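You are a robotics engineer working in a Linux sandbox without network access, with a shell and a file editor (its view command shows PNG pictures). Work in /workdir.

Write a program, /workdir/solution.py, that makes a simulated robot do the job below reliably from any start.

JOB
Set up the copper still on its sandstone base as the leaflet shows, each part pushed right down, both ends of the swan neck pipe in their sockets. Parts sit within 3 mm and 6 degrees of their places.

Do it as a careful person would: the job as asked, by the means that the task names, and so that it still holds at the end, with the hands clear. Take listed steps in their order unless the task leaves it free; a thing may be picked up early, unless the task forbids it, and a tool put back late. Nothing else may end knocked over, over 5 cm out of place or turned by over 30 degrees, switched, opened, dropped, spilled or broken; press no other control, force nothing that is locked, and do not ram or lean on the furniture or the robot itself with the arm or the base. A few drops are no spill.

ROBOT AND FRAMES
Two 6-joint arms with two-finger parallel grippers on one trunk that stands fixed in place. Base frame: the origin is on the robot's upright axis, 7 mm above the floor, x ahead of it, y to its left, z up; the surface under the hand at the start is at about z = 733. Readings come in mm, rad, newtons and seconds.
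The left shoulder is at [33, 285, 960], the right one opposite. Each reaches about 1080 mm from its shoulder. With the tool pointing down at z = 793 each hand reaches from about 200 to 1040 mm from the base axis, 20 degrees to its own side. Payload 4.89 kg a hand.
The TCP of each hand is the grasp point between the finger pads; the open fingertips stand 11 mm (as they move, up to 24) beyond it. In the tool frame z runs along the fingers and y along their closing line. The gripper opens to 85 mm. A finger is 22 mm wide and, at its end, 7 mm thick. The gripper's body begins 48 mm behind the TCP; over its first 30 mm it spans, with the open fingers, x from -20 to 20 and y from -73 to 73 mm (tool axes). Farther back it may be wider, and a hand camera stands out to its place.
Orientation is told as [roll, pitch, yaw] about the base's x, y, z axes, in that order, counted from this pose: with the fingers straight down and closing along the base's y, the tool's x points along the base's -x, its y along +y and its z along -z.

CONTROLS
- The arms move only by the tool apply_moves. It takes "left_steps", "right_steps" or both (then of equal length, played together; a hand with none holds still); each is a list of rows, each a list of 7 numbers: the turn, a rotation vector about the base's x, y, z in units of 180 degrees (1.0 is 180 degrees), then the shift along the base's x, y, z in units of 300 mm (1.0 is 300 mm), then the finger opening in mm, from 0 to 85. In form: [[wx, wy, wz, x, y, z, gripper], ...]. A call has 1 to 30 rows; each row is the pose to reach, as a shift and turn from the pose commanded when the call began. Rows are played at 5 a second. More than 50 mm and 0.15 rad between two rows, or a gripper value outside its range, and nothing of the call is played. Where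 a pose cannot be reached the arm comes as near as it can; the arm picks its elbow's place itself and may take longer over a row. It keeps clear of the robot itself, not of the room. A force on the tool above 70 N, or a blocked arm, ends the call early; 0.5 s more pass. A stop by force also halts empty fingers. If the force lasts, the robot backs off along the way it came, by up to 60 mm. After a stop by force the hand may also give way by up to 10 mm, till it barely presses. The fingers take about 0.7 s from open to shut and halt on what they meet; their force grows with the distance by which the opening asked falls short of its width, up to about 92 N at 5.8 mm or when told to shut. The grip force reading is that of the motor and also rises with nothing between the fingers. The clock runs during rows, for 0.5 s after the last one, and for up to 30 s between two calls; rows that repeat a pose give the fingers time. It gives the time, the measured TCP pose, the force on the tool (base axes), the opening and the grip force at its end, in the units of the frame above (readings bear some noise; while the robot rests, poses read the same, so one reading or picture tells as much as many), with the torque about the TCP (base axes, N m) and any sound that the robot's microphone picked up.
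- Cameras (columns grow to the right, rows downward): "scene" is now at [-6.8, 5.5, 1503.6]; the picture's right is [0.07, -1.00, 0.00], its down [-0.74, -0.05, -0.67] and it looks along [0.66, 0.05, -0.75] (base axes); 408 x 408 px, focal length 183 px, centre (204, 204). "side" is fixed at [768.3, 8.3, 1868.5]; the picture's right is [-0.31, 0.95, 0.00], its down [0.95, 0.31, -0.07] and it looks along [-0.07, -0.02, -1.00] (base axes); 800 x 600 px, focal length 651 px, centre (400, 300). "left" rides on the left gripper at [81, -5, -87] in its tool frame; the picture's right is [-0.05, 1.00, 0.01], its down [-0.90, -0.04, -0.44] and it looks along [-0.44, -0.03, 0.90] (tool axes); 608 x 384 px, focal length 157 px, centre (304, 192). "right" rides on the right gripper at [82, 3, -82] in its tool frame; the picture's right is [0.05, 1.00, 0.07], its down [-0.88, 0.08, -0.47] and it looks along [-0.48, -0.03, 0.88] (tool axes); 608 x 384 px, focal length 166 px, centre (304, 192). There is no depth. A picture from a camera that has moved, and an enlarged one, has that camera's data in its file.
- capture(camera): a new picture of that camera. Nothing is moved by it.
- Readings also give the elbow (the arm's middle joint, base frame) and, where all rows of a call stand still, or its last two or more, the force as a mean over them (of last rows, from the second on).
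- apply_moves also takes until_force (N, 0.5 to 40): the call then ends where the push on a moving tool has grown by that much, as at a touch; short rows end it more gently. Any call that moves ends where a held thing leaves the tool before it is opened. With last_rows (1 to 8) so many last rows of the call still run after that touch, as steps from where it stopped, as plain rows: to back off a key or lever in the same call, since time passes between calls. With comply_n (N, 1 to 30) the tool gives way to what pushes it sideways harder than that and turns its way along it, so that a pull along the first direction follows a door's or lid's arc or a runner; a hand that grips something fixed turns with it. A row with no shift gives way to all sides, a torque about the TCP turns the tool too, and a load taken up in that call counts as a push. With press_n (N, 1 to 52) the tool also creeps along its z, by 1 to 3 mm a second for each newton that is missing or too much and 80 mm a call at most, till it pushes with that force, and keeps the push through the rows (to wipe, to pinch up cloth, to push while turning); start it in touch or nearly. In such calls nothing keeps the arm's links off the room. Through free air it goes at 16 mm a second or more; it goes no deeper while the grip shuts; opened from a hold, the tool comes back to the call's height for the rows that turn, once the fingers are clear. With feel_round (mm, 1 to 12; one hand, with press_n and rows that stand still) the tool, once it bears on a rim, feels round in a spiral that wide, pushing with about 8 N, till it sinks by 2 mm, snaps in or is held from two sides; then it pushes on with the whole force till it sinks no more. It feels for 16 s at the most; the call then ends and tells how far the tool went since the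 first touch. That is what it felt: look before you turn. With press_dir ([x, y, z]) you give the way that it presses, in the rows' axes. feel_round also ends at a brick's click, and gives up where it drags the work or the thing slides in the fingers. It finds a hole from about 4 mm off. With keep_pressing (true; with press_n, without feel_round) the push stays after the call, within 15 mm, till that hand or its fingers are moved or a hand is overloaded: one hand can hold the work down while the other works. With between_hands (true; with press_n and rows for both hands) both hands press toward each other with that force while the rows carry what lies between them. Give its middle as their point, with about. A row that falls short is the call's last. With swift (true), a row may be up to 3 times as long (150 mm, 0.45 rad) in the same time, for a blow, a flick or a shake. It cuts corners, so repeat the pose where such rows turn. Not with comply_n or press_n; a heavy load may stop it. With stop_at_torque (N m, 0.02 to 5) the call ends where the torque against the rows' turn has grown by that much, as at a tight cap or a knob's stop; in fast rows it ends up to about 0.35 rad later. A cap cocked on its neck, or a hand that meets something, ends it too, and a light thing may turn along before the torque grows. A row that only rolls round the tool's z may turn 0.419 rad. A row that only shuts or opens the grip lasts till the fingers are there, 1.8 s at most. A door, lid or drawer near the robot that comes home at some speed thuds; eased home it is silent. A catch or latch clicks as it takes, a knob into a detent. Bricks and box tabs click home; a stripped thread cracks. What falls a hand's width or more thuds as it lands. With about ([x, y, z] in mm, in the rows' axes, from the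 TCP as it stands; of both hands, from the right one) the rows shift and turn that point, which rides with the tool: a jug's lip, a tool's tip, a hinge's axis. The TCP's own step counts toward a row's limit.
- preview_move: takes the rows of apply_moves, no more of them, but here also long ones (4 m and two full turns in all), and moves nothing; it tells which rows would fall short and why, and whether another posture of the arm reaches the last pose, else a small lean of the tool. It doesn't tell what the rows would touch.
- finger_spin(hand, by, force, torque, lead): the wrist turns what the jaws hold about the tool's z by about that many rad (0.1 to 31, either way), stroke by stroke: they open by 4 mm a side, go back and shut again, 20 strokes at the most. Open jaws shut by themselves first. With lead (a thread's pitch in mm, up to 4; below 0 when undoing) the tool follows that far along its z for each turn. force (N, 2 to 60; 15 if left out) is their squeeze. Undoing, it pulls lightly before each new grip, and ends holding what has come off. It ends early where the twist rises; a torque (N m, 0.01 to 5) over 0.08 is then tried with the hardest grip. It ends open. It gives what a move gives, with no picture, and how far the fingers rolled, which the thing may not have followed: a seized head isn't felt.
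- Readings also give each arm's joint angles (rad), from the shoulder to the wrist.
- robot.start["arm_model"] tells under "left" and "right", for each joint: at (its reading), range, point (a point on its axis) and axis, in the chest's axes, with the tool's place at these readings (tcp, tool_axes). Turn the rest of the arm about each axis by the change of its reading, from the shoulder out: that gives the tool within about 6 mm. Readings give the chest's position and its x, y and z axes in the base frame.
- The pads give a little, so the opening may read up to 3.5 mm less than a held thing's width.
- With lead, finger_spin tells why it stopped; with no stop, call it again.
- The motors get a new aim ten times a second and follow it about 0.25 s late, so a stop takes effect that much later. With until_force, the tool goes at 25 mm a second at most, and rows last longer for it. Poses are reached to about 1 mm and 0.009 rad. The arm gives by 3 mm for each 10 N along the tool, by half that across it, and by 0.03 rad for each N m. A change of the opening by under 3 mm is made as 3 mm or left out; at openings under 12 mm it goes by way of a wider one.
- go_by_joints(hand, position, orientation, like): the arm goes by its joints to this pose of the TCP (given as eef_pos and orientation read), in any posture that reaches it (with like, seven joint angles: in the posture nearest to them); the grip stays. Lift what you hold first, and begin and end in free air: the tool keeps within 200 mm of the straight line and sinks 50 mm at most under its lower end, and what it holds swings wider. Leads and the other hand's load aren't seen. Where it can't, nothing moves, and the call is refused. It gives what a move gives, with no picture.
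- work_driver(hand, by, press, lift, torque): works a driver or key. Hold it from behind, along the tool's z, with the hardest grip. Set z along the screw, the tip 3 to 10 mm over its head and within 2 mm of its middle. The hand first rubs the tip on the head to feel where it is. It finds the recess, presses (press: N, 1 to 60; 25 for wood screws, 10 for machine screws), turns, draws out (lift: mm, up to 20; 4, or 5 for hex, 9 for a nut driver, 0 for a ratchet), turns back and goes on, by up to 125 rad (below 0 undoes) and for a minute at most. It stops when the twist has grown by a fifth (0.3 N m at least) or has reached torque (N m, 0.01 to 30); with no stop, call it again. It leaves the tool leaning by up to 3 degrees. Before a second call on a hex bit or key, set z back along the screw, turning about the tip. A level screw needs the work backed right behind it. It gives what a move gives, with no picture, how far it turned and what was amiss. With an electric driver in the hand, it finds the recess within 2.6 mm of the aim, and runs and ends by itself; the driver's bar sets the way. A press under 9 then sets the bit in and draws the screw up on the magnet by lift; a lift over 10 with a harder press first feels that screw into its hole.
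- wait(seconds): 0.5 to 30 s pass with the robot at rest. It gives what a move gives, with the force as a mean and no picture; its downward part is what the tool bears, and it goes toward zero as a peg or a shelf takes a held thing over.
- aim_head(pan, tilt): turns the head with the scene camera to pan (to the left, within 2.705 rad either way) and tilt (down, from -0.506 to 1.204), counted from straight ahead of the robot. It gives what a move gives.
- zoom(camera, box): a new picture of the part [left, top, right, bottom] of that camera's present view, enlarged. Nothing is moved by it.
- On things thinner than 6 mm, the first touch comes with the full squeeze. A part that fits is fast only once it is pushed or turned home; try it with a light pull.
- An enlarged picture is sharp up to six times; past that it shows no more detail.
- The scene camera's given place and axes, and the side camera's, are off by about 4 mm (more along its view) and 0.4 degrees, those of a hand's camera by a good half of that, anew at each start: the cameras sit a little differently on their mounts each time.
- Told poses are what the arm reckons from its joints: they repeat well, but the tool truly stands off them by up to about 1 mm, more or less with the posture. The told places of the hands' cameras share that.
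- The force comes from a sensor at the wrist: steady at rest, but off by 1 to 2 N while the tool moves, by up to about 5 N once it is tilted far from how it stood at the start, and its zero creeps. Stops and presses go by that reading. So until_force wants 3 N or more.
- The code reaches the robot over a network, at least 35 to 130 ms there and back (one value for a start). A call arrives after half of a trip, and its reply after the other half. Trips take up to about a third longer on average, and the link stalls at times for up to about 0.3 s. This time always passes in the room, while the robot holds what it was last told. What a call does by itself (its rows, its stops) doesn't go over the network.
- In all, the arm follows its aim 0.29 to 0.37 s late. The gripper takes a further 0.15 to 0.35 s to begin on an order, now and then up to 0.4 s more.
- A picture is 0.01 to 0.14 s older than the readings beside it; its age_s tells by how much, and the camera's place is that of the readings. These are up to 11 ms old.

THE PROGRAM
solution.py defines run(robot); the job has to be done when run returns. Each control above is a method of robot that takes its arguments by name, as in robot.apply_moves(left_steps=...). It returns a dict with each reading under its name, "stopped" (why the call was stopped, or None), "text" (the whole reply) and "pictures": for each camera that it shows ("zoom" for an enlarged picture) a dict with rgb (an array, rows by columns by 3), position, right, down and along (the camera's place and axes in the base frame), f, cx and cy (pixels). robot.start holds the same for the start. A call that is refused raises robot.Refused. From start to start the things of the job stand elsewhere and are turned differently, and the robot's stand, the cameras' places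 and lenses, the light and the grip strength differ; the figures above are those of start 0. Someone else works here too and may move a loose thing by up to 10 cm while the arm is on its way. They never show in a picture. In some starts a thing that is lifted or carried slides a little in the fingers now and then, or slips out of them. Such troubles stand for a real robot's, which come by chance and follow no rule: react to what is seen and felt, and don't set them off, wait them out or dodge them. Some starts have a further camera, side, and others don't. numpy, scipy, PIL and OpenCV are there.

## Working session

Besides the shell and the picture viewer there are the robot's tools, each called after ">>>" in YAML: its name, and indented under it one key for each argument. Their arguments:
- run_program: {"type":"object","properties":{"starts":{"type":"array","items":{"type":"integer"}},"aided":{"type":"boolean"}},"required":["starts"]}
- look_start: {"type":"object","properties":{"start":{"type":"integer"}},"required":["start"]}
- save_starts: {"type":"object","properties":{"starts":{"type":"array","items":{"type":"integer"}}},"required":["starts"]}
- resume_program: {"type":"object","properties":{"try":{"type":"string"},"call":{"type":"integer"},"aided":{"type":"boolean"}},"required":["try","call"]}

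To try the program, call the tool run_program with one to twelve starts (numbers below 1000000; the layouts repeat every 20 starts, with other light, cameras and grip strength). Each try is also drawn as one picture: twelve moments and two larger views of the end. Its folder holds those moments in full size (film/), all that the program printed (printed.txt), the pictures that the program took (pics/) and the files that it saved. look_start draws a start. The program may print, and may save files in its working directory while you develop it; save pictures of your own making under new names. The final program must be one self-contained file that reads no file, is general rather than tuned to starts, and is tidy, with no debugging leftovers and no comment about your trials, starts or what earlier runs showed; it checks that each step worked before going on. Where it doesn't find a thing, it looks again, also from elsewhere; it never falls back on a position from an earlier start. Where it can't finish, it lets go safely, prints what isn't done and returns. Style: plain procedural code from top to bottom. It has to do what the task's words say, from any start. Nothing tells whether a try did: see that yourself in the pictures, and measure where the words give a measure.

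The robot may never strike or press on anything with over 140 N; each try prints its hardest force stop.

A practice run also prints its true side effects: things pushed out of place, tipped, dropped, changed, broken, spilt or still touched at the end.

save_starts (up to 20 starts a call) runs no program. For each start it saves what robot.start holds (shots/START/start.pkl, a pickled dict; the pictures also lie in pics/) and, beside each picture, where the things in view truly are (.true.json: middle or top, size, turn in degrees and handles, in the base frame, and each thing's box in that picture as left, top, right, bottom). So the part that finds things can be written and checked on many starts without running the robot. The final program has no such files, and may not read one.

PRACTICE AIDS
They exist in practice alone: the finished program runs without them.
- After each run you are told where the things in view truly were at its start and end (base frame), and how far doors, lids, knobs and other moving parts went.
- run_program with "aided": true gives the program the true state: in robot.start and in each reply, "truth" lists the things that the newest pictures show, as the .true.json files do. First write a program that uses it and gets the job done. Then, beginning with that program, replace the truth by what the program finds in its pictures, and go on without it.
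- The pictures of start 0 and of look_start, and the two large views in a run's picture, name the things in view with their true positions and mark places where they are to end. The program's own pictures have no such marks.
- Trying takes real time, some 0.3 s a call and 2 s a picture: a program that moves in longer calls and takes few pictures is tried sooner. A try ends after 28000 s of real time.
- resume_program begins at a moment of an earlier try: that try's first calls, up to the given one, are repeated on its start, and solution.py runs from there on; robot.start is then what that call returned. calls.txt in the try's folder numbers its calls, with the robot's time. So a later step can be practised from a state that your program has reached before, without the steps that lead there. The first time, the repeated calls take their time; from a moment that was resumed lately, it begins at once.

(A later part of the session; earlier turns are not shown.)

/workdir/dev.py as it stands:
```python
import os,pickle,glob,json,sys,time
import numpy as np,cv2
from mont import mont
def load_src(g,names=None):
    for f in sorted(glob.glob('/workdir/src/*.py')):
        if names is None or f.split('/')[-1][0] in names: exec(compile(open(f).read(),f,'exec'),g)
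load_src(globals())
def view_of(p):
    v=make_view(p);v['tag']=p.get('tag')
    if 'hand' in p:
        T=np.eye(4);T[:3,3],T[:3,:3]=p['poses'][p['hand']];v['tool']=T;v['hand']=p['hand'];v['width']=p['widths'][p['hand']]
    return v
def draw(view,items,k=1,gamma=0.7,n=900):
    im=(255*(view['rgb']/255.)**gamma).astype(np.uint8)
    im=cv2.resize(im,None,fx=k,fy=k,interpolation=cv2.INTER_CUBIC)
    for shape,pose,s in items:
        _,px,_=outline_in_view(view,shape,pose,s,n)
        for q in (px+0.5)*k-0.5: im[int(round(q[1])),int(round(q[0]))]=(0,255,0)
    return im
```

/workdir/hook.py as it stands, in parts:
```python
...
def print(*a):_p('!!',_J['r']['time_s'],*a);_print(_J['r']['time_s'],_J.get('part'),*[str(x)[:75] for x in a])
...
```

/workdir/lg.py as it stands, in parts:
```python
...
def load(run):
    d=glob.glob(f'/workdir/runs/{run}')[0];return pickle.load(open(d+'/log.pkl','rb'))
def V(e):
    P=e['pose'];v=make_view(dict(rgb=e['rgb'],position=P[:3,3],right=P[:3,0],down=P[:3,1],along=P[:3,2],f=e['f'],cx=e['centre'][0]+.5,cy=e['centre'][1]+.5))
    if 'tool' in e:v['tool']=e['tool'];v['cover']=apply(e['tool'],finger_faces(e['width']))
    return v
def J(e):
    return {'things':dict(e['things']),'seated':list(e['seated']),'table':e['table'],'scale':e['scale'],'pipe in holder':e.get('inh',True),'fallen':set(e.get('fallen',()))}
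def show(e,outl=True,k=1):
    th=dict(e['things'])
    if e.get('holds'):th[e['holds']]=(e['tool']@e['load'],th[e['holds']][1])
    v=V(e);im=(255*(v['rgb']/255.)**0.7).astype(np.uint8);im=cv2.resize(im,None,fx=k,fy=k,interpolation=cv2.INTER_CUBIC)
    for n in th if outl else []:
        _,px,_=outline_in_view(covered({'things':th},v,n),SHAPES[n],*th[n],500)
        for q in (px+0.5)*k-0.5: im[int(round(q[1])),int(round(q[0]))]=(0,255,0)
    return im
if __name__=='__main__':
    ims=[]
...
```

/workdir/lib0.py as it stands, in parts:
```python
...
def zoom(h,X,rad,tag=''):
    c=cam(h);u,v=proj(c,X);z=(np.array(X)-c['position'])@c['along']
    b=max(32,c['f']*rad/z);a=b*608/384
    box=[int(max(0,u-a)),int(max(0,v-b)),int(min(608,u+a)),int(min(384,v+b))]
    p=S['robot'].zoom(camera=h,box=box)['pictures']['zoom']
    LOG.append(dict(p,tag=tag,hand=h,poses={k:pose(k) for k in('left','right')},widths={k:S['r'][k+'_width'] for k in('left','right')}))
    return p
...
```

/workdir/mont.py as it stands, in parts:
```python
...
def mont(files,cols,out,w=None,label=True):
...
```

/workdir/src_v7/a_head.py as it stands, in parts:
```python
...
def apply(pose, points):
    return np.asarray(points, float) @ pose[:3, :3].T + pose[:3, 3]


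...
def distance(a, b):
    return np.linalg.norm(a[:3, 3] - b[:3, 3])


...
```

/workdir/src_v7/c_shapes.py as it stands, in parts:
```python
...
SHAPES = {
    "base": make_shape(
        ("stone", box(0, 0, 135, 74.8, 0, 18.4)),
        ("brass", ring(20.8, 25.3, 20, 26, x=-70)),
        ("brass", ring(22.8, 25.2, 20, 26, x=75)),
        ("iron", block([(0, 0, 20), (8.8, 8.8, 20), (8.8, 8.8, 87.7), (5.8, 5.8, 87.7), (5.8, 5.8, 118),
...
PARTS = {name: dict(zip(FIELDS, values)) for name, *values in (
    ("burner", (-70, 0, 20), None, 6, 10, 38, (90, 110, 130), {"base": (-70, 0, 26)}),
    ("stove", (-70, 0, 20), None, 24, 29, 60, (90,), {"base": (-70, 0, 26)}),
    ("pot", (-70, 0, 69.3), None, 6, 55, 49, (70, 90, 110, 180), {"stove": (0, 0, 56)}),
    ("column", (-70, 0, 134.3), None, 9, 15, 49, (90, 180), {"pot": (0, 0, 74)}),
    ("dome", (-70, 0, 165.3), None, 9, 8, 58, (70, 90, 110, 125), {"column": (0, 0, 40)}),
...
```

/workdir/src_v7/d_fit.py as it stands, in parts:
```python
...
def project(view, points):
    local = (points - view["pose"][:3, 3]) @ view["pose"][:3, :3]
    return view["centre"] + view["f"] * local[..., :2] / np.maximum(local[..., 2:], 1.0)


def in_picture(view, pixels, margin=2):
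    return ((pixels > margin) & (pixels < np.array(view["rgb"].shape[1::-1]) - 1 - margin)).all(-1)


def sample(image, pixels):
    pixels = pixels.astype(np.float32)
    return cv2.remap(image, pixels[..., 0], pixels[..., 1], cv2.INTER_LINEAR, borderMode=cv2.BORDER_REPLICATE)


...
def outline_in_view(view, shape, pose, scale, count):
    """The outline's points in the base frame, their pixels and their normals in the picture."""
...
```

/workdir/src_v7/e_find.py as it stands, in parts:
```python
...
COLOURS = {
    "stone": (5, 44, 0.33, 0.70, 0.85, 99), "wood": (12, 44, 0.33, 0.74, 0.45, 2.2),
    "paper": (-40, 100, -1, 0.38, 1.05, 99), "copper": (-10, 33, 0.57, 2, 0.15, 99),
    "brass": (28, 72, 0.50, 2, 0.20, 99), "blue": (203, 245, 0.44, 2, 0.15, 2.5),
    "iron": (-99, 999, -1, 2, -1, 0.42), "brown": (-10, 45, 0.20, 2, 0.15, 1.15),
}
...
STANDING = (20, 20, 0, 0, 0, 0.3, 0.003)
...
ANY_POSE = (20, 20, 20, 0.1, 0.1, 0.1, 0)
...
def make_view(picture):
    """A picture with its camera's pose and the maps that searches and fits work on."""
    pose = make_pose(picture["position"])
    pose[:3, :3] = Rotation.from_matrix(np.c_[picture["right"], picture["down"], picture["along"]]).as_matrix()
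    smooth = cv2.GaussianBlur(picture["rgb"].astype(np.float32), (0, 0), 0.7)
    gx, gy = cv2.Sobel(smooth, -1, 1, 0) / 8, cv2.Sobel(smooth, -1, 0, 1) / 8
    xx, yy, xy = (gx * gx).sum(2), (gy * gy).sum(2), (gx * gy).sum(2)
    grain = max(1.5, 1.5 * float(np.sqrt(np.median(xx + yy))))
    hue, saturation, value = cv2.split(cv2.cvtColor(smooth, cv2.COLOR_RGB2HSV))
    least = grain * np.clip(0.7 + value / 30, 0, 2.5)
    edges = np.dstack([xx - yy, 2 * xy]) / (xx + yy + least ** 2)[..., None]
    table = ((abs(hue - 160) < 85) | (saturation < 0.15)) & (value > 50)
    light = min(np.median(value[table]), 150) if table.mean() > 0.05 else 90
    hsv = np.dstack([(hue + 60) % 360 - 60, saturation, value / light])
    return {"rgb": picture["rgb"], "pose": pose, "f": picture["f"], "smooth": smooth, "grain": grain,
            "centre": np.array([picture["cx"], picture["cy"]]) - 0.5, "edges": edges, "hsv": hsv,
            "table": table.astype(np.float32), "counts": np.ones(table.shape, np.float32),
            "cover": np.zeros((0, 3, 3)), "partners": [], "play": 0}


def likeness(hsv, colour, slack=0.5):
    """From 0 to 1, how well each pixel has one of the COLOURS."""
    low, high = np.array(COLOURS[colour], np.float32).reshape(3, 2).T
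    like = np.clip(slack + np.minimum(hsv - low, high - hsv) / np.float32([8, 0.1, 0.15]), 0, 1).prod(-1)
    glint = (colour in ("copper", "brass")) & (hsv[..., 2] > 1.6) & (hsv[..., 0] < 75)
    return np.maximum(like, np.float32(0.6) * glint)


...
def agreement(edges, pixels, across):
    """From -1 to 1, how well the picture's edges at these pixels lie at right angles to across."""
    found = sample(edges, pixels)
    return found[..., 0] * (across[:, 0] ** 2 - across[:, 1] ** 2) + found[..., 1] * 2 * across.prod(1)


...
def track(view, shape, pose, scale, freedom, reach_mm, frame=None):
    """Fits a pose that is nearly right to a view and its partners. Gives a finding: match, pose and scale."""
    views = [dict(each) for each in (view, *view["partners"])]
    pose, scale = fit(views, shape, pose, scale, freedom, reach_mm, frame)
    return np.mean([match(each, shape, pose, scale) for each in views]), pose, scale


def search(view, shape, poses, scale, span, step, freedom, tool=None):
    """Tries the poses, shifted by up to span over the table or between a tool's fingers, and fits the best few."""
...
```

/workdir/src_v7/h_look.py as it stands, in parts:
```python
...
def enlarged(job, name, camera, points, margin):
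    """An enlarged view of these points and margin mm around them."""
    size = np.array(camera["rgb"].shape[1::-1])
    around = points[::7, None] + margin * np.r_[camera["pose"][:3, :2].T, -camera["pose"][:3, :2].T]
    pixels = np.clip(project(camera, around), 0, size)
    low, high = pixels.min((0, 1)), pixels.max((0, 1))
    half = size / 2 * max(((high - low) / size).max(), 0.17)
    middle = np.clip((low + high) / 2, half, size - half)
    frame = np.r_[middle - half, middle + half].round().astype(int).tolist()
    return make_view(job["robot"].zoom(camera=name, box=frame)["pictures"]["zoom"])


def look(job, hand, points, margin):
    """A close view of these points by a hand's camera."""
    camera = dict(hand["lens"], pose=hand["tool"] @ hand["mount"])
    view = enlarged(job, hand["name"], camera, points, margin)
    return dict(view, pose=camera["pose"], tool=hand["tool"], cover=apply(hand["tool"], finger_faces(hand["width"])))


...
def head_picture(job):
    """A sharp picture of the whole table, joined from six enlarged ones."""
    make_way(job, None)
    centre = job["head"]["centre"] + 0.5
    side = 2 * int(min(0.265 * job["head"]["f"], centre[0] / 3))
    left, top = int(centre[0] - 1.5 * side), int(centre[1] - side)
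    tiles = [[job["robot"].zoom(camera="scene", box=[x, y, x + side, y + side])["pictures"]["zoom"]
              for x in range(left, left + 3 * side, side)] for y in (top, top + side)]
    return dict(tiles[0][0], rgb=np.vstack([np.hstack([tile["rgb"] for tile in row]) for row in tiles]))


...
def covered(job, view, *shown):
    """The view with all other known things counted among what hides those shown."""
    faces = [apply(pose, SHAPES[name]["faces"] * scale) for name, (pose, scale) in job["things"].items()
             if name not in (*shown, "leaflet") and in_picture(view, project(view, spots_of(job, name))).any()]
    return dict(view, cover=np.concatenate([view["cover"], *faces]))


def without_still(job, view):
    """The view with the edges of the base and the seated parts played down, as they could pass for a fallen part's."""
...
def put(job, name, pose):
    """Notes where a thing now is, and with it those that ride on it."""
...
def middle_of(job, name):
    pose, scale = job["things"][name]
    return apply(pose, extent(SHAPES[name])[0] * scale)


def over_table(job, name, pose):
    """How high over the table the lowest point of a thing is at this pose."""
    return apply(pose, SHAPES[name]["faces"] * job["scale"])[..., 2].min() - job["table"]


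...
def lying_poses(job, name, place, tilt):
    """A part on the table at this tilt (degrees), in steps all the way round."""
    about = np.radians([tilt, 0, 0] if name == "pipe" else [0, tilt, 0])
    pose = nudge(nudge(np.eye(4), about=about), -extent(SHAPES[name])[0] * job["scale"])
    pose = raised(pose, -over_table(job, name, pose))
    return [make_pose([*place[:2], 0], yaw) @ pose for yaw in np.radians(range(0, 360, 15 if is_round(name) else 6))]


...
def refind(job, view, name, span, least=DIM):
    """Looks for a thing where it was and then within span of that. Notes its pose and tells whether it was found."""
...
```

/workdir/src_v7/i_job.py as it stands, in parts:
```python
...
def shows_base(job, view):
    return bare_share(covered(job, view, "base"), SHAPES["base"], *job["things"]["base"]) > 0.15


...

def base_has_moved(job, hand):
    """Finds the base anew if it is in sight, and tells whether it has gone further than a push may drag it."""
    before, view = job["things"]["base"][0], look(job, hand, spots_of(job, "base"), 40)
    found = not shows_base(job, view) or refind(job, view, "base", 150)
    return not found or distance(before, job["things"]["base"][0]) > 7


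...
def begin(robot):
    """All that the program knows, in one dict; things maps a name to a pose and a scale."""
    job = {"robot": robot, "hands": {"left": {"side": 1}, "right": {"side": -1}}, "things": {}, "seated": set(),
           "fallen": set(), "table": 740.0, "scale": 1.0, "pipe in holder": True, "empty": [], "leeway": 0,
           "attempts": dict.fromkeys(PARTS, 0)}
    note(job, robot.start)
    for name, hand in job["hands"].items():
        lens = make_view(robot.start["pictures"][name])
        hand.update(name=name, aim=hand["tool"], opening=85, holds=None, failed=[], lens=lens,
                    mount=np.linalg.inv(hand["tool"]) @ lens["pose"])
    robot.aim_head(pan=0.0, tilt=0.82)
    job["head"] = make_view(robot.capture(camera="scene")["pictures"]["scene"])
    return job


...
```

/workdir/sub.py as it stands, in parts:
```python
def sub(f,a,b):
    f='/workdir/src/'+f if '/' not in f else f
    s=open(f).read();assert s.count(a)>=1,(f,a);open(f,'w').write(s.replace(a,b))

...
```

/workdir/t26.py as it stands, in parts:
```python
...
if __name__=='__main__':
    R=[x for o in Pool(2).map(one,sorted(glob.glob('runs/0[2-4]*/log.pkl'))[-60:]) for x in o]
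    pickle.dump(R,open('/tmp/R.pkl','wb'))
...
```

View /tmp/a.png

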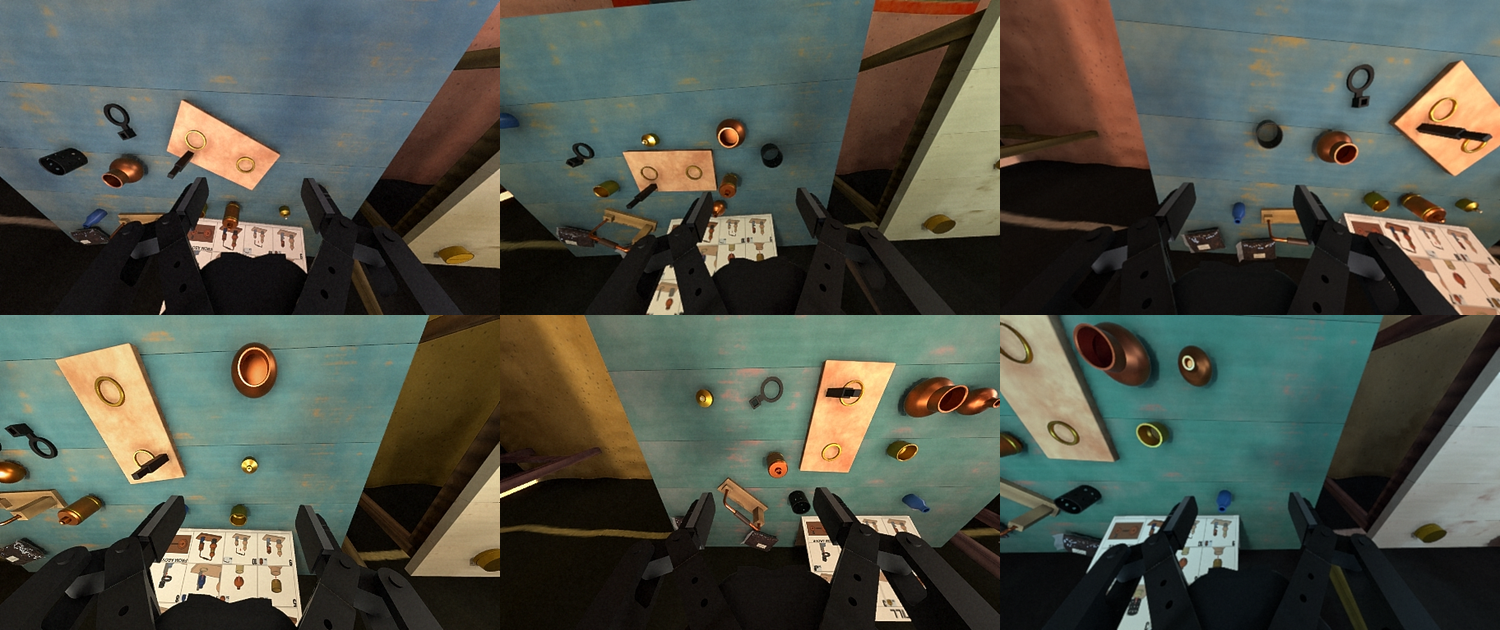

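```bash
cd /workdir && cat > t28.py <<'E'
from lg import *
R=pickle.load(open('/tmp/C.pkl','rb'))
def hsv(c):
    h,s,v=cv2.cvtColor(np.float32(c)[None,None],cv2.COLOR_RGB2HSV)[0,0];return round(float((h+60)%360-60)),round(float(s),2),round(float(v))
A=[]
for k,r in R.items():
    im=r['im'].astype(float);j=r['j'];v=dict(pose=r['mount'],f=j['f'],centre=np.array([304,192]),rgb=im)
    px=project(v,np.array([(20,y,z) for y in range(-25,26,2) for z in range(-78,-56,2)],float));px=px[in_picture(v,px)].round().astype(int)
    g=im[px[:,1],px[:,0]].mean(0) if len(px) else np.ones(3)
    r['g']=g;A.append((k,len(px),g,im.reshape(-1,3).max(0),r['base'],r['table']))
lr=lambda c:np.log(np.array(c)[:,[0,2]]/np.array(c)[:,[1]])
G,B,T=(lr([a[i] for a in A]) for i in(2,4,5));ok=np.array([a[4].max()<225 and a[1]>20 for a in A])
print(ok.sum(),'n',np.percentile([a[1] for a in A],[0,50]),'g',G.mean(0),G.std(0),'B',B[ok].mean(0),B[ok].std(0),'T',T.std(0),'B-G',(B-G)[ok].std(0),'T-G',(T-G)[ok].std(0),'B-T',(B-T)[ok].std(0))
print('table value',np.percentile([a[5].max() for a in A],[0,5,50,95,99,100]))
for a in sorted(A,key=lambda a:-a[5].max())[:6]:print(a)
E
python3 t28.py
```

```text
81 n [  0. 135.] g [ 0.14 -0.1 ] [0.1  0.09] B [ 0.37 -0.35] [0.07 0.09] T [0.07 0.07] B-G [0.09 0.09] T-G [0.1 0.1] B-T [0.06 0.1 ]
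table value [ 69.29  81.73 106.71 145.81 169.93 188.84]
(('start308', 'left'), 219, array([16.84, 22.29, 24.58]), array([215., 236., 225.]), array([202.26, 247.63, 216.54], dtype=float32), array([106.73, 188.84, 175.39], dtype=float32))
(('start28', 'right'), 130, array([18.52, 15.24, 12.22]), array([255., 255., 238.]), array([254.37, 253.3 , 192.37], dtype=float32), array([137.66, 173.94, 154.35], dtype=float32))
(('start200', 'right'), 93, array([28.41, 26.83, 21.23]), array([255., 255., 255.]), array([243.03, 185.44, 122.08], dtype=float32), array([113.61, 165.22, 147.73], dtype=float32))
(('start200', 'left'), 92, array([65.2 , 60.58, 52.14]), array([255., 255., 255.]), array([240.01, 214.41, 147.7 ], dtype=float32), array([105.81, 161.65, 148.53], dtype=float32))
(('start143', 'left'), 130, array([24.66, 21.74, 19.37]), array([255., 255., 255.]), array([253.77, 180.69, 130.87], dtype=float32), array([121.86, 156.76, 136.73], dtype=float32))
(('start141', 'right'), 104, array([18.79, 14.37, 12.01]), array([255., 242., 231.]), array([237.94, 200.71, 122.8 ], dtype=float32), array([109.01, 149.29, 117.8 ], dtype=float32))
```

```bash
cd /workdir && cat > t29.py <<'E'
from lg import *
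R=pickle.load(open('/tmp/C.pkl','rb'))
def ratio(rgb):
    v=make_view(dict(rgb=rgb,position=[0,0,0],right=[1,0,0],down=[0,1,0],along=[0,0,1],f=1,cx=0,cy=0))
    m=(v['table']>0)&(abs(v['hsv'][...,0]-160)<85)
    c=np.median(v['smooth'][m],0);return np.r_[c/c[1],m.mean()]
A=np.array([ratio(r['im']) for r in R.values()]);T=np.array([r['table']/r['table'][1] for r in R.values()]);B=np.array([r['base']/r['base'][1] for r in R.values()])
ok=np.array([r['base'].max()<225 for r in R.values()])
print(np.percentile(A,[0,2,10,50,90,98,100],axis=0));print((A[:,:3]-T).mean(0),(A[:,:3]-T).std(0))
for k in(0,2):print(np.polyfit(np.log(A[ok,k]),np.log(B[ok,k]),1),np.corrcoef(A[ok,k],B[ok,k])[0,1])
H={}
for r in R.values():
    if r['run'] not in H:H[r['run']]=load(r['run'])[0]
pickle.dump(H,open('/tmp/H.pkl','wb'))
print(np.percentile([ratio(e['rgb']) for e in H.values()],[0,2,10,50,90,98,100],axis=0))
print([(k,a) for k,a in zip(R,A) if a[0]<.62])
E
timeout 570 python3 t29.py
```

```text
[[0.52 1.   0.76 0.29]
 [0.68 1.   0.82 0.31]
 [0.72 1.   0.85 0.35]
 [0.79 1.   0.93 0.42]
 [0.85 1.   1.04 0.5 ]
 [0.87 1.   1.1  0.53]
 [0.94 1.   1.11 0.57]]
[-0.    0.    0.01] [0.05 0.   0.06]
[0.29 0.45] 0.31408880806854744
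[ 0.24 -0.33] 0.15805666326510567
[[0.67 1.   0.78 0.32]
 [0.7  1.   0.82 0.34]
 [0.73 1.   0.86 0.37]
 [0.78 1.   0.95 0.43]
 [0.85 1.   1.03 0.46]
 [0.89 1.   1.09 0.48]
 [0.92 1.   1.12 0.49]]
[(('start308', 'left'), array([0.52, 1.  , 0.96, 0.47]))]
```

>>> save_starts:
  starts: [1000,1001,1002,1003,1004,1005,1006,1007,1008,1009,1010,1011,1012,1013,1014,1015,1016,1017,1018,1019]

```text
shots/1000: start.pkl, pics/000_scene.true.json, pics/000_right.true.json, pics/000_left.true.json, pics/000_side.true.json
shots/1001: start.pkl, pics/000_scene.true.json, pics/000_right.true.json, pics/000_left.true.json, pics/000_side.true.json
shots/1002: start.pkl, pics/000_scene.true.json, pics/000_right.true.json, pics/000_left.true.json, pics/000_side.true.json
shots/1003: start.pkl, pics/000_scene.true.json, pics/000_right.true.json, pics/000_left.true.json, pics/000_side.true.json
shots/1004: start.pkl, pics/000_scene.true.json, pics/000_right.true.json, pics/000_left.true.json, pics/000_side.true.json
shots/1005: start.pkl, pics/000_scene.true.json, pics/000_right.true.json, pics/000_left.true.json, pics/000_side.true.json
shots/1006: start.pkl, pics/000_scene.true.json, pics/000_right.true.json, pics/000_left.true.json, pics/000_side.true.json
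shots/1007: start.pkl, pics/000_scene.true.json, pics/000_right.true.json, pics/000_left.true.json, pics/000_side.true.json
shots/1008: start.pkl, pics/000_scene.true.json, pics/000_right.true.json, pics/000_left.true.json, pics/000_side.true.json
shots/1009: start.pkl, pics/000_scene.true.json, pics/000_right.true.json, pics/000_left.true.json, pics/000_side.true.json
shots/1010: start.pkl, pics/000_scene.true.json, pics/000_right.true.json, pics/000_left.true.json, pics/000_side.true.json
shots/1011: start.pkl, pics/000_scene.true.json, pics/000_right.true.json, pics/000_left.true.json, pics/000_side.true.json
shots/1012: start.pkl, pics/000_scene.true.json, pics/000_right.true.json, pics/000_left.true.json, pics/000_side.true.json
shots/1013: start.pkl, pics/000_scene.true.json, pics/000_right.true.json, pics/000_left.true.json, pics/000_side.true.json
shots/1014: start.pkl, pics/000_scene.true.json, pics/000_right.true.json, pics/000_left.true.json, pics/000_side.true.json
shots/1015: start.pkl, pics/000_scene.true.json, pics/000_right.true.json, pics/000_left.true.json, pics/000_side.true.json
shots/1016: start.pkl, pics/000_scene.true.json, pics/000_right.true.json, pics/000_left.true.json, pics/000_side.true.json
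shots/1017: start.pkl, pics/000_scene.true.json, pics/000_right.true.json, pics/000_left.true.json, pics/000_side.true.json
shots/1018: start.pkl, pics/000_scene.true.json, pics/000_right.true.json, pics/000_left.true.json, pics/000_side.true.json
shots/1019: start.pkl, pics/000_scene.true.json, pics/000_right.true.json, pics/000_left.true.json, pics/000_side.true.json
```

```bash
cd /workdir && python3 - <<'E'
from sub import *
sub('e_find.py','''def likeness(hsv, colour, slack=0.5):
    """From 0 to 1, how well each pixel has one of the COLOURS."""''','''def colour_gains(picture):
    """Gains for red, green and blue that undo a camera's cast as far as it takes the table out of its usual colours."""
    view = make_view(picture)
    pixels = view["smooth"][(view["table"] > 0) & (abs(view["hsv"][..., 0] - 160) < 85)]
    if len(pixels) < 0.1 * view["table"].size:
        return np.ones(3)
    shares = np.median(pixels, axis=0) / np.median(pixels[:, 1])
    return np.clip(shares, [0.72, 1, 0.85], [0.86, 1, 1.06]) / shares


def balanced(picture, gains):
    return dict(picture, rgb=np.minimum(picture["rgb"] * gains + 0.5, 255).astype(np.uint8))


def likeness(hsv, colour, slack=0.5):
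    """From 0 to 1, how well each pixel has one of the COLOURS. A glint or glare may hide a light colour."""''')
sub('e_find.py','''    return np.maximum(like, np.float32(0.6) * glint)''','''    glare = (colour in ("stone", "wood")) & (hsv[..., 2] > 1.55)
    return np.maximum(like, np.maximum(0.6 * glint, 0.4 * slack * glare), dtype=np.float32)''')
sub('h_look.py','''    return make_view(job["robot"].zoom(camera=name, box=frame)["pictures"]["zoom"])''','''    return make_view(balanced(job["robot"].zoom(camera=name, box=frame)["pictures"]["zoom"], camera["gains"]))''')
sub('h_look.py','''    return dict(tiles[0][0], rgb=np.vstack([np.hstack([tile["rgb"] for tile in row]) for row in tiles]))''','''    picture = dict(tiles[0][0], rgb=np.vstack([np.hstack([tile["rgb"] for tile in row]) for row in tiles]))
    return balanced(picture, job["head"].setdefault("gains", colour_gains(picture)))''')
sub('i_job.py','''        lens = make_view(robot.start["pictures"][name])
''','''        picture = robot.start["pictures"][name]
        lens = dict(make_view(picture), gains=colour_gains(picture))
''')
E
./build.sh
```

```text
(no output)
```

```bash
cd /workdir && python3 - <<'E'
from sub import *
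sub('e_find.py','''    glare = (colour in ("stone", "wood")) & (hsv[..., 2] > 1.55)''','''    glare = (colour == "stone") & (exposure > 230)''')
sub('e_find.py','''    low, high = np.array(COLOURS[colour], np.float32).reshape(3, 2).T
''','''    hsv, exposure = hsv[..., :3], hsv[..., 3]
    low, high = np.array(COLOURS[colour], np.float32).reshape(3, 2).T
''')
sub('e_find.py','''saturation, value / light])''','''saturation, value / light, value])''')
E
./build.sh; cat > t30.py <<'E'
from lg import *
for p in sorted(glob.glob('shots/*/start.pkl')):
    S=pickle.load(open(p,'rb'))
    for h in('left','right'):
        g=colour_gains(S['pictures'][h]);v=make_view(S['pictures'][h]);m=np.median(v['hsv'][...,3][v['table']>0])
        if abs(np.log(g)).max()>.06 or m<68 or v['grain']>4.5 or v['table'].mean()<.25:print(p.split('/')[1],h,g,round(m),round(v['grain'],1),round(v['table'].mean(),2))
E
python3 t30.py; awk '/!! 171.7/{f=1} /!! 264.9/{f=0} f' runs/049_start303/trace.txt | grep -v "ease dev\|align_head" | grep "column\|!!\|base" | head -40 | cut -c1-110;  python3 - <<'E'
from lg import *
L=load('049_start303');print([(i,e['tag'][5:9],e['t']) for i,e in enumerate(L) if 165<e['t']<640])
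E
```

```text
1001 right [1. 1. 1.] 167 4.6 0.44
1009 right [1.   1.   1.07] 129 4.0 0.35
1010 left [1.08 1.   1.  ] 113 3.7 0.4
1012 right [0.93 1.   1.  ] 118 2.4 0.39
!! 171.7 Trouble: stopped in row 7 (left hand): the held thing left the tool; the commanded pose is now the me
    31 refind T base 0.98 [-1.4  0.3 -0. ] 1.000
    33 find_at_home column 0.03 [-11.   -0.6  -8.1] 1.000
    33 FIND column 0.75 [644.3  81.4 786.2] 88
    33 FIND column 0.41 [ 620.5 -162.4  766.2] 24
179.1 GRIP column left [663.1 120.8 780.7] yaw 78 lean 59
    34 refind T column 0.62 [-1.4  1.4  0.2] 1.000
    34 refind column 0.63 [-9.  -7.8 -5.2] 1.000
    34 find_at_home column 0.00
    34 FIND column 0.72 [656.8  82.6 775.3] 88
    34 FIND column 0.56 [635.2  70.7 792.2] 70
207.5 GRIP column left [657.9 121.  780.4] yaw 88 lean 60
    35 look_between_fingers T column 0.36 [-2.3  0.5 -0.2] 1.000
    35 <genexpr> column 0.38 [-0.4 -0.  -0.5] 1.000
    35 <genexpr> column 0.32 [ 1.4  8.8 -0.2] 1.000
    35 <genexpr> column 0.51 [ 41.2 -11.1  -1. ] 1.000
!! 223.2 Trouble: the column is not between the fingers.
    36 refind T column 0.70 [ 2.1 -1.  -7.8] 1.000
    36 refind column 0.75 [-2.2 -2.2 -3.3] 1.000
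    36 find_at_home column 0.21 [ -6.9  -8.4 -11.5] 1.000
    36 FIND column 0.74 [655.7 121.5 768.1] 86
    36 FIND column 0.51 [634.4  83.5 783.6] 70
    36 refind T base 0.97 [ 0.1 -0.2  0. ] 0.999
230.5 GRIP column left [657.2 119.  781.1] yaw 85 lean 58
    37 refind T column 0.65 [ 2.7 -0.9 -1.8] 1.000
    37 refind column 0.72 [-3.  -4.  -1.4] 1.000
    37 find_at_home column 0.00
    37 FIND column 0.70 [661.9 126.7 773. ] 93
    37 FIND column 0.42 [625.8  74.9 794.9] 70
247.9 GRIP column left [657.5 115.1 781.1] yaw 81 lean 58
    38 look_between_fingers T column 0.23 [-1.  -1.3 -0.9] 1.000
    38 <genexpr> column 0.33 [ 2.9 10.4  2.2] 1.000
    38 <genexpr> column 0.35 [ 3.9 10.5  0.5] 1.000
    38 <genexpr> column 0.55 [45.1 -4.4  2. ] 1.000
[(30, 'betw', 165.9), (31, '_bas', 174.7), (32, '_sea', 174.7), (33, '', 179.1), (34, 'befo', 207.5), (35, 'betw', 223.2), (36, 'befo', 230.5), (37, 'befo', 247.9), (38, 'betw', 264.9), (39, 'befo', 274.3), (40, 'befo', 293.3), (41, 'betw', 310.4), (42, 'befo', 317.8), (43, 'befo', 339.9), (44, 'betw', 350.9), (45, 'befo', 360.7), (46, 'befo', 380.4), (47, 'betw', 391.2), (48, 'befo', 406.2), (49, 'befo', 426.7), (50, 'betw', 438.5), (51, 'befo', 448.1), (52, 'befo', 462.5), (53, 'betw', 485.1), (54, 'befo', 492.1), (55, 'befo', 506.5), (56, 'betw', 525.0), (57, 'befo', 529.6), (58, 'befo', 542.6), (59, 'betw', 563.8), (60, 'befo', 576.7), (61, 'befo', 584.0), (62, 'betw', 590.5), (63, 'befo', 600.6), (64, 'befo', 606.0), (65, 'betw', 611.2), (66, '_bas', 618.3), (67, 't', 622.0), (68, 'has_', 628.8), (69, '_pla', 633.9), (70, 'befo', 638.0)]
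```

```bash
cd /workdir && python3 lg.py 3 520 049_start303:34,35,36,37,47,59
```

```text
(no output)
```

View /tmp/a.png

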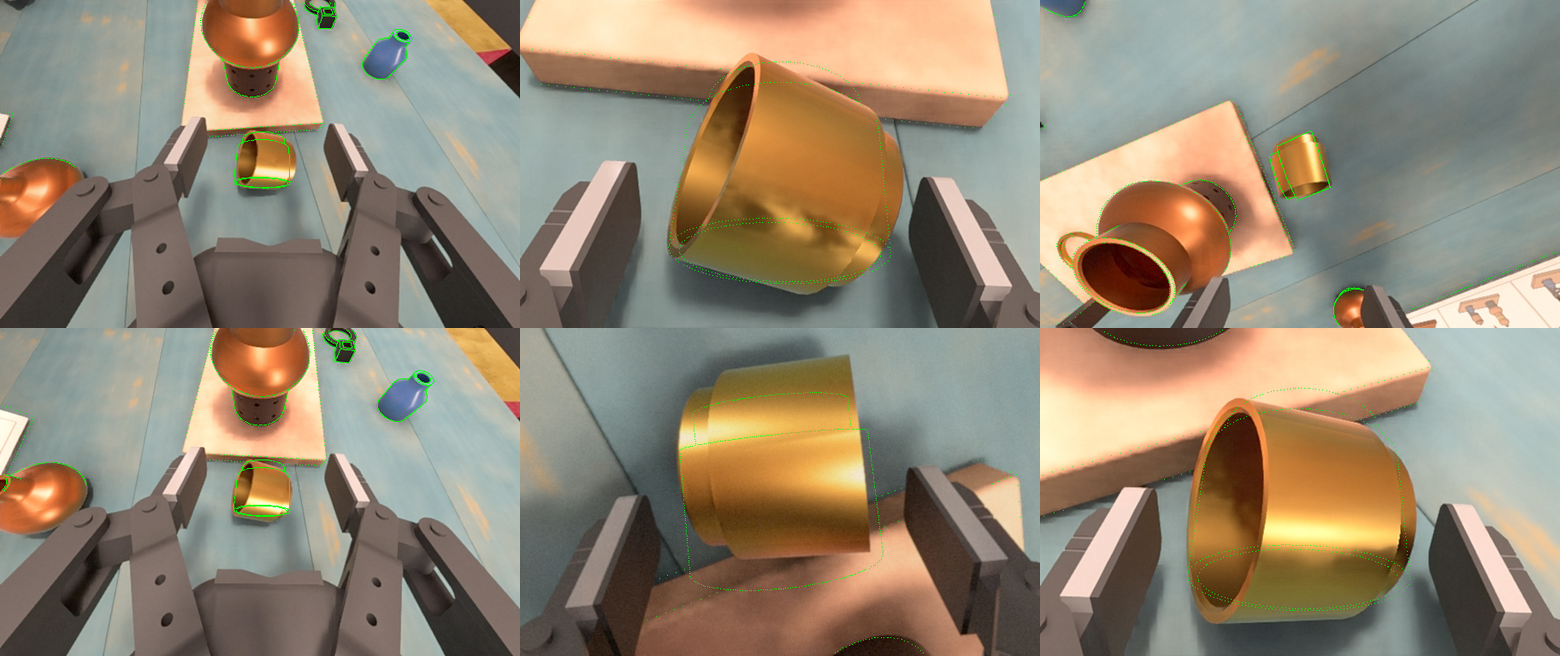

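```bash
cd /workdir && cat > t31.py <<'E'
from lg import *
L=load('049_start303');ims=[];n='column'
for i in(34,35,36,37,47,59):
    e=L[i];job=J(e);v=without_still(job,covered(job,V(e),n));s=e['scale']
    F=[search(v,SHAPES[n],[p],s,24,1.5,ANY_POSE) for p in lying_poses(job,n,middle_of(job,n),90)]
    F.sort(key=lambda f:-f[0]);print(i,[(round(f[0],2),round(np.degrees(np.arctan2(f[1][1,2],f[1][0,2]))),round(over_table(job,n,f[1]))) for f in F[:7]],round(v['grain'],1))
    f=F[0];_,px,ac=outline_in_view(v,SHAPES[n],f[1],s,300)
    near=px+np.array([-1,0,1])[:,None,None]*ac;print('   edges',np.clip((agreement(v['edges'],near,ac).max(0)-.25)/.45,0,1).mean().round(2),'hsv',np.percentile(sample(v['hsv'],project(v,apply(f[1],SHAPES[n]['spots']*s))[None])[0],[10,50,90],axis=0)[:,:2].T.ravel())
    e=dict(e,things=dict(e['things'],column=(f[1],s)));ims.append(show(e))
mont(ims,3,'/tmp/a.png',520)
E
python3 t31.py
```

```text
34 [(np.float64(0.72), 86, 1), (np.float64(0.68), -103, -4), (np.float64(0.67), 76, -9), (np.float64(0.64), -94, -1), (np.float64(0.59), -3, 1), (np.float64(0.57), -118, -4), (np.float64(0.54), 178, -1)] 2.5
   edges 0.69 hsv [21.96 27.58 39.84  0.48  0.83  0.92]
35 [(np.float64(0.54), 165, -1), (np.float64(0.49), 154, -2), (np.float64(0.47), -15, 1), (np.float64(0.44), -107, 4), (np.float64(0.43), -27, 2), (np.float64(0.37), 77, 0), (np.float64(0.35), 178, 1)] 2.1
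   edges 0.53 hsv [24.6  29.   46.3   0.65  0.82  0.87]
36 [(np.float64(0.75), 90, 0), (np.float64(0.74), -92, -5), (np.float64(0.73), -104, 0), (np.float64(0.71), 77, 0), (np.float64(0.64), 102, -1), (np.float64(0.58), -121, 3), (np.float64(0.55), 61, 1)] 2.2
   edges 0.75 hsv [21.88 27.39 39.25  0.56  0.83  0.88]
37 [(np.float64(0.72), -104, -4), (np.float64(0.7), 90, -1), (np.float64(0.68), 76, -5), (np.float64(0.68), -14, -4), (np.float64(0.63), 62, -6), (np.float64(0.59), 177, 4), (np.float64(0.59), -1, 2)] 2.8
   edges 0.7 hsv [25.19 28.61 48.63  0.41  0.81  0.89]
47 [(np.float64(0.42), -105, 1), (np.float64(0.37), -13, -3), (np.float64(0.34), 164, -1), (np.float64(0.3), 88, 0), (np.float64(0.27), 75, -1), (np.float64(0.21), -92, 0), (np.float64(0.17), 62, 0)] 3.2
   edges 0.4 hsv [ 26.43  35.67 126.98   0.14   0.77   0.86]
59 [(np.float64(0.56), -27, -1), (np.float64(0.5), 60, 1), (np.float64(0.47), 70, 1), (np.float64(0.41), -44, 1), (np.float64(0.4), 150, 3), (np.float64(0.38), -120, 0), (np.float64(0.32), 163, -1)] 2.3
   edges 0.55 hsv [ 25.58  35.68 162.85   0.12   0.75   0.84]
```

View /tmp/a.png

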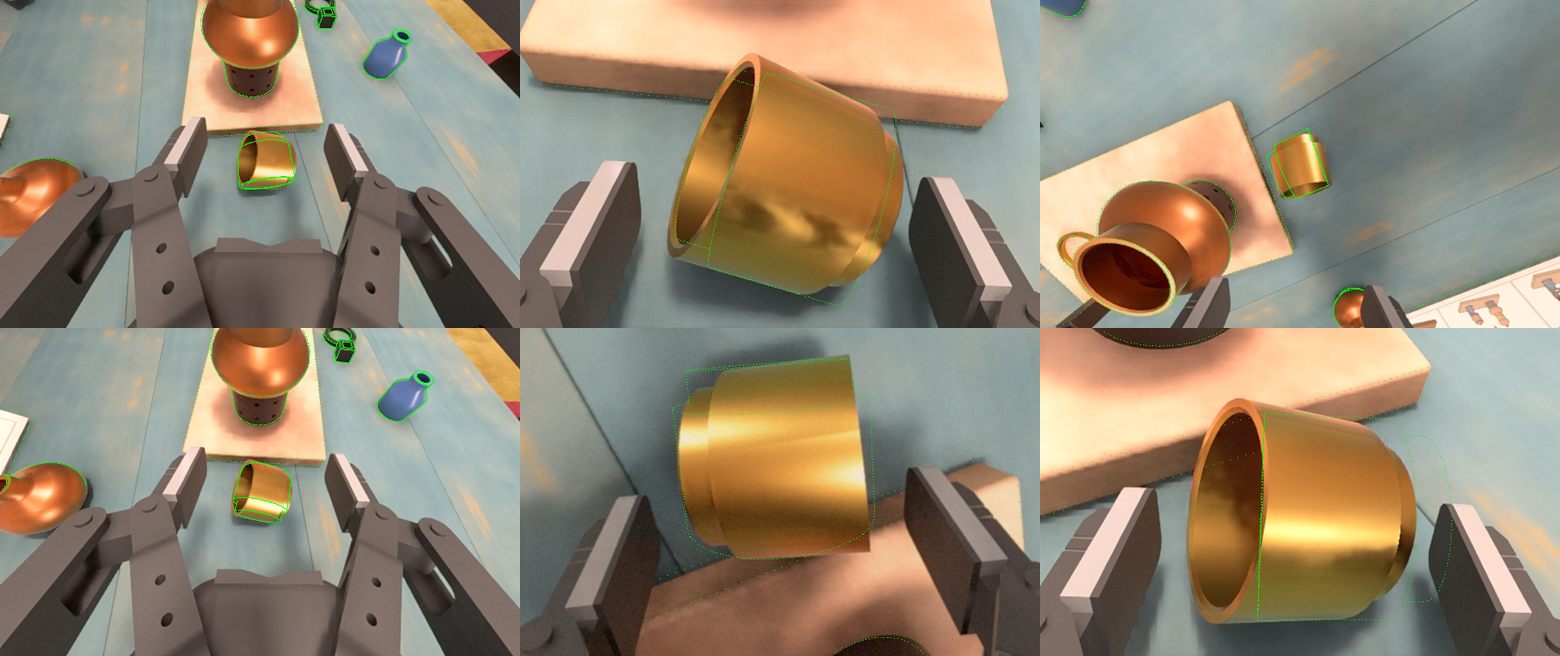

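```bash
cd /workdir && python3 - <<'E'
from sub import *
sub('c_shapes.py','''49, (90, 180), {"pot"''','''49, (66, 90, 180), {"pot"''')
E
./build.sh; sed -i 's/F=\[search(v,SHAPES\[n\],\[p\],s,24,1.5,ANY_POSE) for p in lying_poses(job,n,middle_of(job,n),90)\]/F=[search(v,SHAPES[n],resting_poses(job,n,middle_of(job,n)),s,24,1.5,ANY_POSE)]/' t31.py; python3 t31.py | grep -v edges; awk '/GRIP stove/{f=1} /GRIP pot/{f=0} f' runs/049_start306/trace.txt | grep -v "ease dev\|align_head\|genexpr\|check_load" | grep "stove\|!!\|base\|lower\|CENTRE\|FEEL\|load" | grep -v "lower 8" | head -52 | cut -c1-100; grep -B3 "fell short" runs/049_start304/trace.txt | cut -c1-100 | head -12
```

```text
34 [(np.float64(0.89), -11, -2)] 2.5
35 [(np.float64(0.92), -10, 0)] 2.1
36 [(np.float64(0.91), -10, -2)] 2.2
37 [(np.float64(0.89), -10, 0)] 2.8
47 [(np.float64(0.83), -10, 0)] 3.2
59 [(np.float64(0.94), -18, -1)] 2.3
83.8 GRIP stove right [ 655.1 -238.3  797.8] yaw 31 lean 0
    16 refind T stove 0.93 [ 0.   0.8 -0. ] 1.000
    16 refind T base 0.96 [-0.1 -0.8  0. ] 1.000
87.0 GRIP stove right [ 655.1 -237.5  797.8] yaw 20 lean 0
    17 look_between_fingers T stove 0.77 [ 0.1 -0.1  0. ] 1.001
    load change [ 0.3 -0.1  0.5] [-0.  0. -0.] w 62.0
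    18 refind T base 0.97 [-0.1  0.5 -0. ] 1.000
    load change [ 0.2  0.  -0.1] [-0.  0. -0.] w 62.0
    lower 4 True z 819.5 dev [-0.   0.1  0. ] [-0.3, 0.8, -0.9]
    lower 15 True z 819.3 dev [0.5 0.5 0. ] [-0.2, 1.2, 2.3]
    HIGH stove -0.2 111.7
    20 refind T base 0.62 [ 0.2 -0.2  0. ] 1.000
    20 refind base 0.76 [ 1.  -6.4  0. ] 1.001
    20 with_riders T base 0.76 [ 0. -0.  0.] 1.001
    20 FIND base 0.42 [784.3 -94.2 749.1] 0
    20 with_riders T base 0.76 [ 0. -0.  0.] 1.001
    CENTRE [ 3.5 -1.   0.6] [-2.2  8.1 -2.8]
    21 check_seated T stove 0.85 [-0.1  0.6  0. ] 1.000
    21 check_seated stove 0.86 [-0.9  4.5  0. ] 1.000
    SEATED stove False [-3.7 -0.4] tilt 0.7
!! 119.5 Trouble: the stove doesn't sit right.
119.5 GRIP stove right [773.7 -16.8 819.5] yaw 83 lean -1
    22 refind T stove 0.88 [-0.3  0.5 -1. ] 1.000
    22 find_at_home stove 0.90 [-9.8 -7.5 -5.5] 1.000
121.9 GRIP stove right [773.5 -15.7 818.9] yaw 77 lean 0
    23 look_between_fingers T stove 0.89 [ 0.5  0.2 -0. ] 1.000
    load change [-0.3 -0.2  0.2] [-0.  -0.1  0. ] w 62.8
    24 refind T base 0.71 [-0.4  0.6 -0. ] 1.000
    24 refind base 0.90 [-1.1  6.   0. ] 1.000
    24 with_riders T base 0.98 [ 0. -0.  0.] 1.000
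    load change [0.3 0.1 0.2] [0.  0.1 0. ] w 62.4
    lower 4 True z 819.6 dev [ 0.1 -0.2  0. ] [0.1, 0.6, -0.6]
    lower 15 True z 819.6 dev [0.6 0.1 0. ] [-0.2, 0.6, 1.9]
    HIGH stove -0.0 146.9
    26 refind T base 0.67 [ 0.2 -0.7  0. ] 1.001
    26 refind base 0.67 [ 0.2 -0.7  0. ] 1.001
    26 with_riders T base 0.67 [ 0. -0.  0.] 1.001
    26 FIND base 0.41 [784.2 -95.5 749.1] 0
    26 with_riders T base 0.74 [ 0. -0.  0.] 1.001
!! 149.9 Trouble: the base has moved.
    load change [-0.1 -0.   0.1] [0.  0.1 0. ] w 62.4
    27 refind T base 0.71 [-0.6  1.7 -0. ] 1.000
    27 refind base 0.89 [-1.3  7.   0. ] 1.000
    27 with_riders T base 0.98 [ 0. -0.  0.] 1.000
    load change [ 0.2 -0.  -0.2] [0.  0.1 0. ] w 62.4
    lower 4 True z 819.5 dev [ 0.2 -0.4  0. ] [0.8, 0.3, -0.9]
    lower 15 True z 819.4 dev [ 0.8 -0.1  0. ] [0.8, 0.6, 1.3]
    HIGH stove -0.2 166.5
    29 refind T base 0.65 [ 0.2 -0.9  0. ] 1.000
    29 refind base 0.77 [ 0.9 -6.4 -0. ] 1.000
    29 with_riders T base 0.75 [-0.1  0.8 -0. ] 1.000
    29 FIND base 0.42 [783.8 -94.9 749.1] 0
    ease dev [-0.1  0.   0.1]
289.8 EXTRA {'right hand out of reach, approached as far as the arm can': 'row 10 (row 10: joint 3 a
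291.0 EXTRA {'right hand out of reach, approached as far as the arm can': 'row 2 (row 2: joint 3 at 
!! 291.9 Trouble: the right hand fell short.
295.4 EXTRA {'right hand out of reach, approached as far as the arm can': 'row 4 (row 4: joint 3 at 
296.4 EXTRA {'right hand out of reach, approached as far as the arm can': 'row 1 (row 1: joint 3 at 
!! 296.4 Trouble: the right hand fell short.
299.6 EXTRA {'right hand out of reach, approached as far as the arm can': 'row 3 (row 3: joint 3 at 
300.8 EXTRA {'right hand out of reach, approached as far as the arm can': 'row 2 (row 2: joint 3 at 
!! 300.8 Trouble: the right hand fell short.
```

```bash
cd /workdir && python3 lg.py 2 760 049_start306:20,20n; awk '/GRIP bracket/{f=1} /GRIP cooler/{f=0} f' runs/049_start304/trace.txt | grep "GRIP\|EXTRA\|!!" | cut -c1-210 | sed 's/right hand out of reach, approached as far as the arm can//' | head -16
```

```text
268.2 GRIP bracket right [ 937.6 -112.8  772.7] yaw -130 lean 14
276.2 GRIP bracket right [ 936.8 -111.7  772.7] yaw -130 lean 14
289.8 EXTRA {'': 'row 10 (row 10: joint 3 at its end (1 is at the shoulder); short by 7.0 mm and 0.122 rad)'}
291.0 EXTRA {'': 'row 2 (row 2: joint 3 at its end (1 is at the shoulder); short by 3.0 mm and 0.07 rad)'}
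!! 291.9 Trouble: the right hand fell short.
295.4 EXTRA {'': 'row 4 (row 4: joint 3 at its end (1 is at the shoulder); short by 6.0 mm and 0.122 rad)'}
296.4 EXTRA {'': 'row 1 (row 1: joint 3 at its end (1 is at the shoulder); short by 35.0 mm and 0.087 rad)'}
!! 296.4 Trouble: the right hand fell short.
299.6 EXTRA {'': 'row 3 (row 3: joint 3 at its end (1 is at the shoulder); short by 3.0 mm and 0.07 rad)'}
300.8 EXTRA {'': 'row 2 (row 2: joint 3 at its end (1 is at the shoulder); short by 3.0 mm and 0.07 rad)'}
!! 300.8 Trouble: the right hand fell short.
324.5 GRIP bracket right [ 763.1 -473.8  768. ] yaw 120 lean 15
329.6 GRIP bracket right [ 762.9 -473.7  768.1] yaw 120 lean 15
```

View /tmp/a.png

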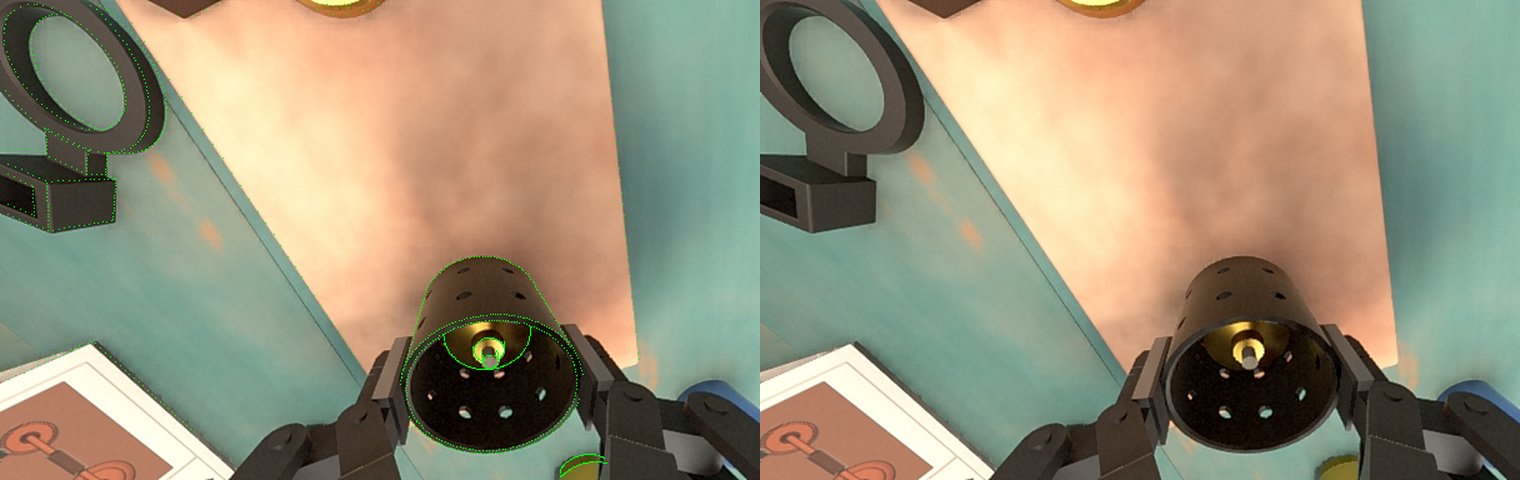

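```bash
cd /workdir && python3 - <<'E'
from sub import *
sub('i_job.py','''    before, view = job["things"]["base"][0], look(''','''    put(job, hand["holds"], hand["tool"] @ hand["load"])
    before, view = job["things"]["base"][0], look(''')
E
./build.sh; cat > t32.py <<'E'
from lg import *
import collections
from multiprocessing import Pool
def one(p):
    run=p.split('/')[1];out=[]
    for i,e in enumerate(load(run)):
        if e['tag']=='base_has_moved':
            r=[]
            for new in(0,1):
                job=dict(J(e),empty=[]);v=V(e);b=job['things']['base'][0]
                if new:put(job,e['holds'],e['tool']@e['load'])
                sc=track(covered(job,v,'base'),SHAPES['base'],b,e['scale'],STANDING,2)[0]
                sh=shows_base(job,v);f=sh and refind(job,v,'base',0);r+=[round(float(sc),2),round(float(distance(b,job['things']['base'][0])),1) if f else -1 if sh else 0]
            out.append((e['holds'],*r,run,i))
    return out
if __name__=='__main__':
    R=[x for o in Pool(2).map(one,sorted(glob.glob('runs/0[2-4]*/log.pkl'))[-64:]) for x in o]
    for n in PARTS:
        v=[r for r in R if r[0]==n];A=np.array([r[1:5] for r in v])
        print(n,len(v),'old',A[:,0].min(),np.percentile(A[:,1],[0,50,90,100]),'new',A[:,2].min(),np.percentile(A[:,3],[0,50,90,100]),[r[4:] for r in v if r[4]>2 or r[4]<0])
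E
timeout 570 python3 t32.py
```

```text
burner 47 old 0.73 [0.  0.4 0.6 3.4] new 0.77 [0.  0.4 0.6 3.4] [(3.4, '034_start200', 17)]
stove 48 old 0.61 [0.  0.4 0.8 6.5] new 0.9 [0.  0.4 0.7 0.9] []
pot 44 old 0.92 [0.   0.2  0.57 0.6 ] new 0.92 [0.   0.2  0.57 0.8 ] []
column 36 old 0.9 [0.  0.3 0.7 0.8] new 0.88 [0.  0.3 0.7 0.8] []
dome 33 old 0.91 [0.   0.5  0.68 1.2 ] new 0.92 [0.1  0.4  0.68 1.2 ] []
flask 32 old 0.85 [0.1 0.5 1.  1.4] new 0.87 [0.1  0.5  0.99 1.3 ] []
bracket 32 old 0.63 [0.1  0.35 0.69 0.9 ] new 0.85 [0.1 0.4 0.6 0.8] []
cooler 29 old 0.88 [0.1  0.4  0.82 1.  ] new 0.88 [0.1 0.4 0.8 1. ] []
pipe 32 old 0.0 [0.   0.4  0.79 1.4 ] new 0.0 [0.   0.4  0.79 1.5 ] []
```

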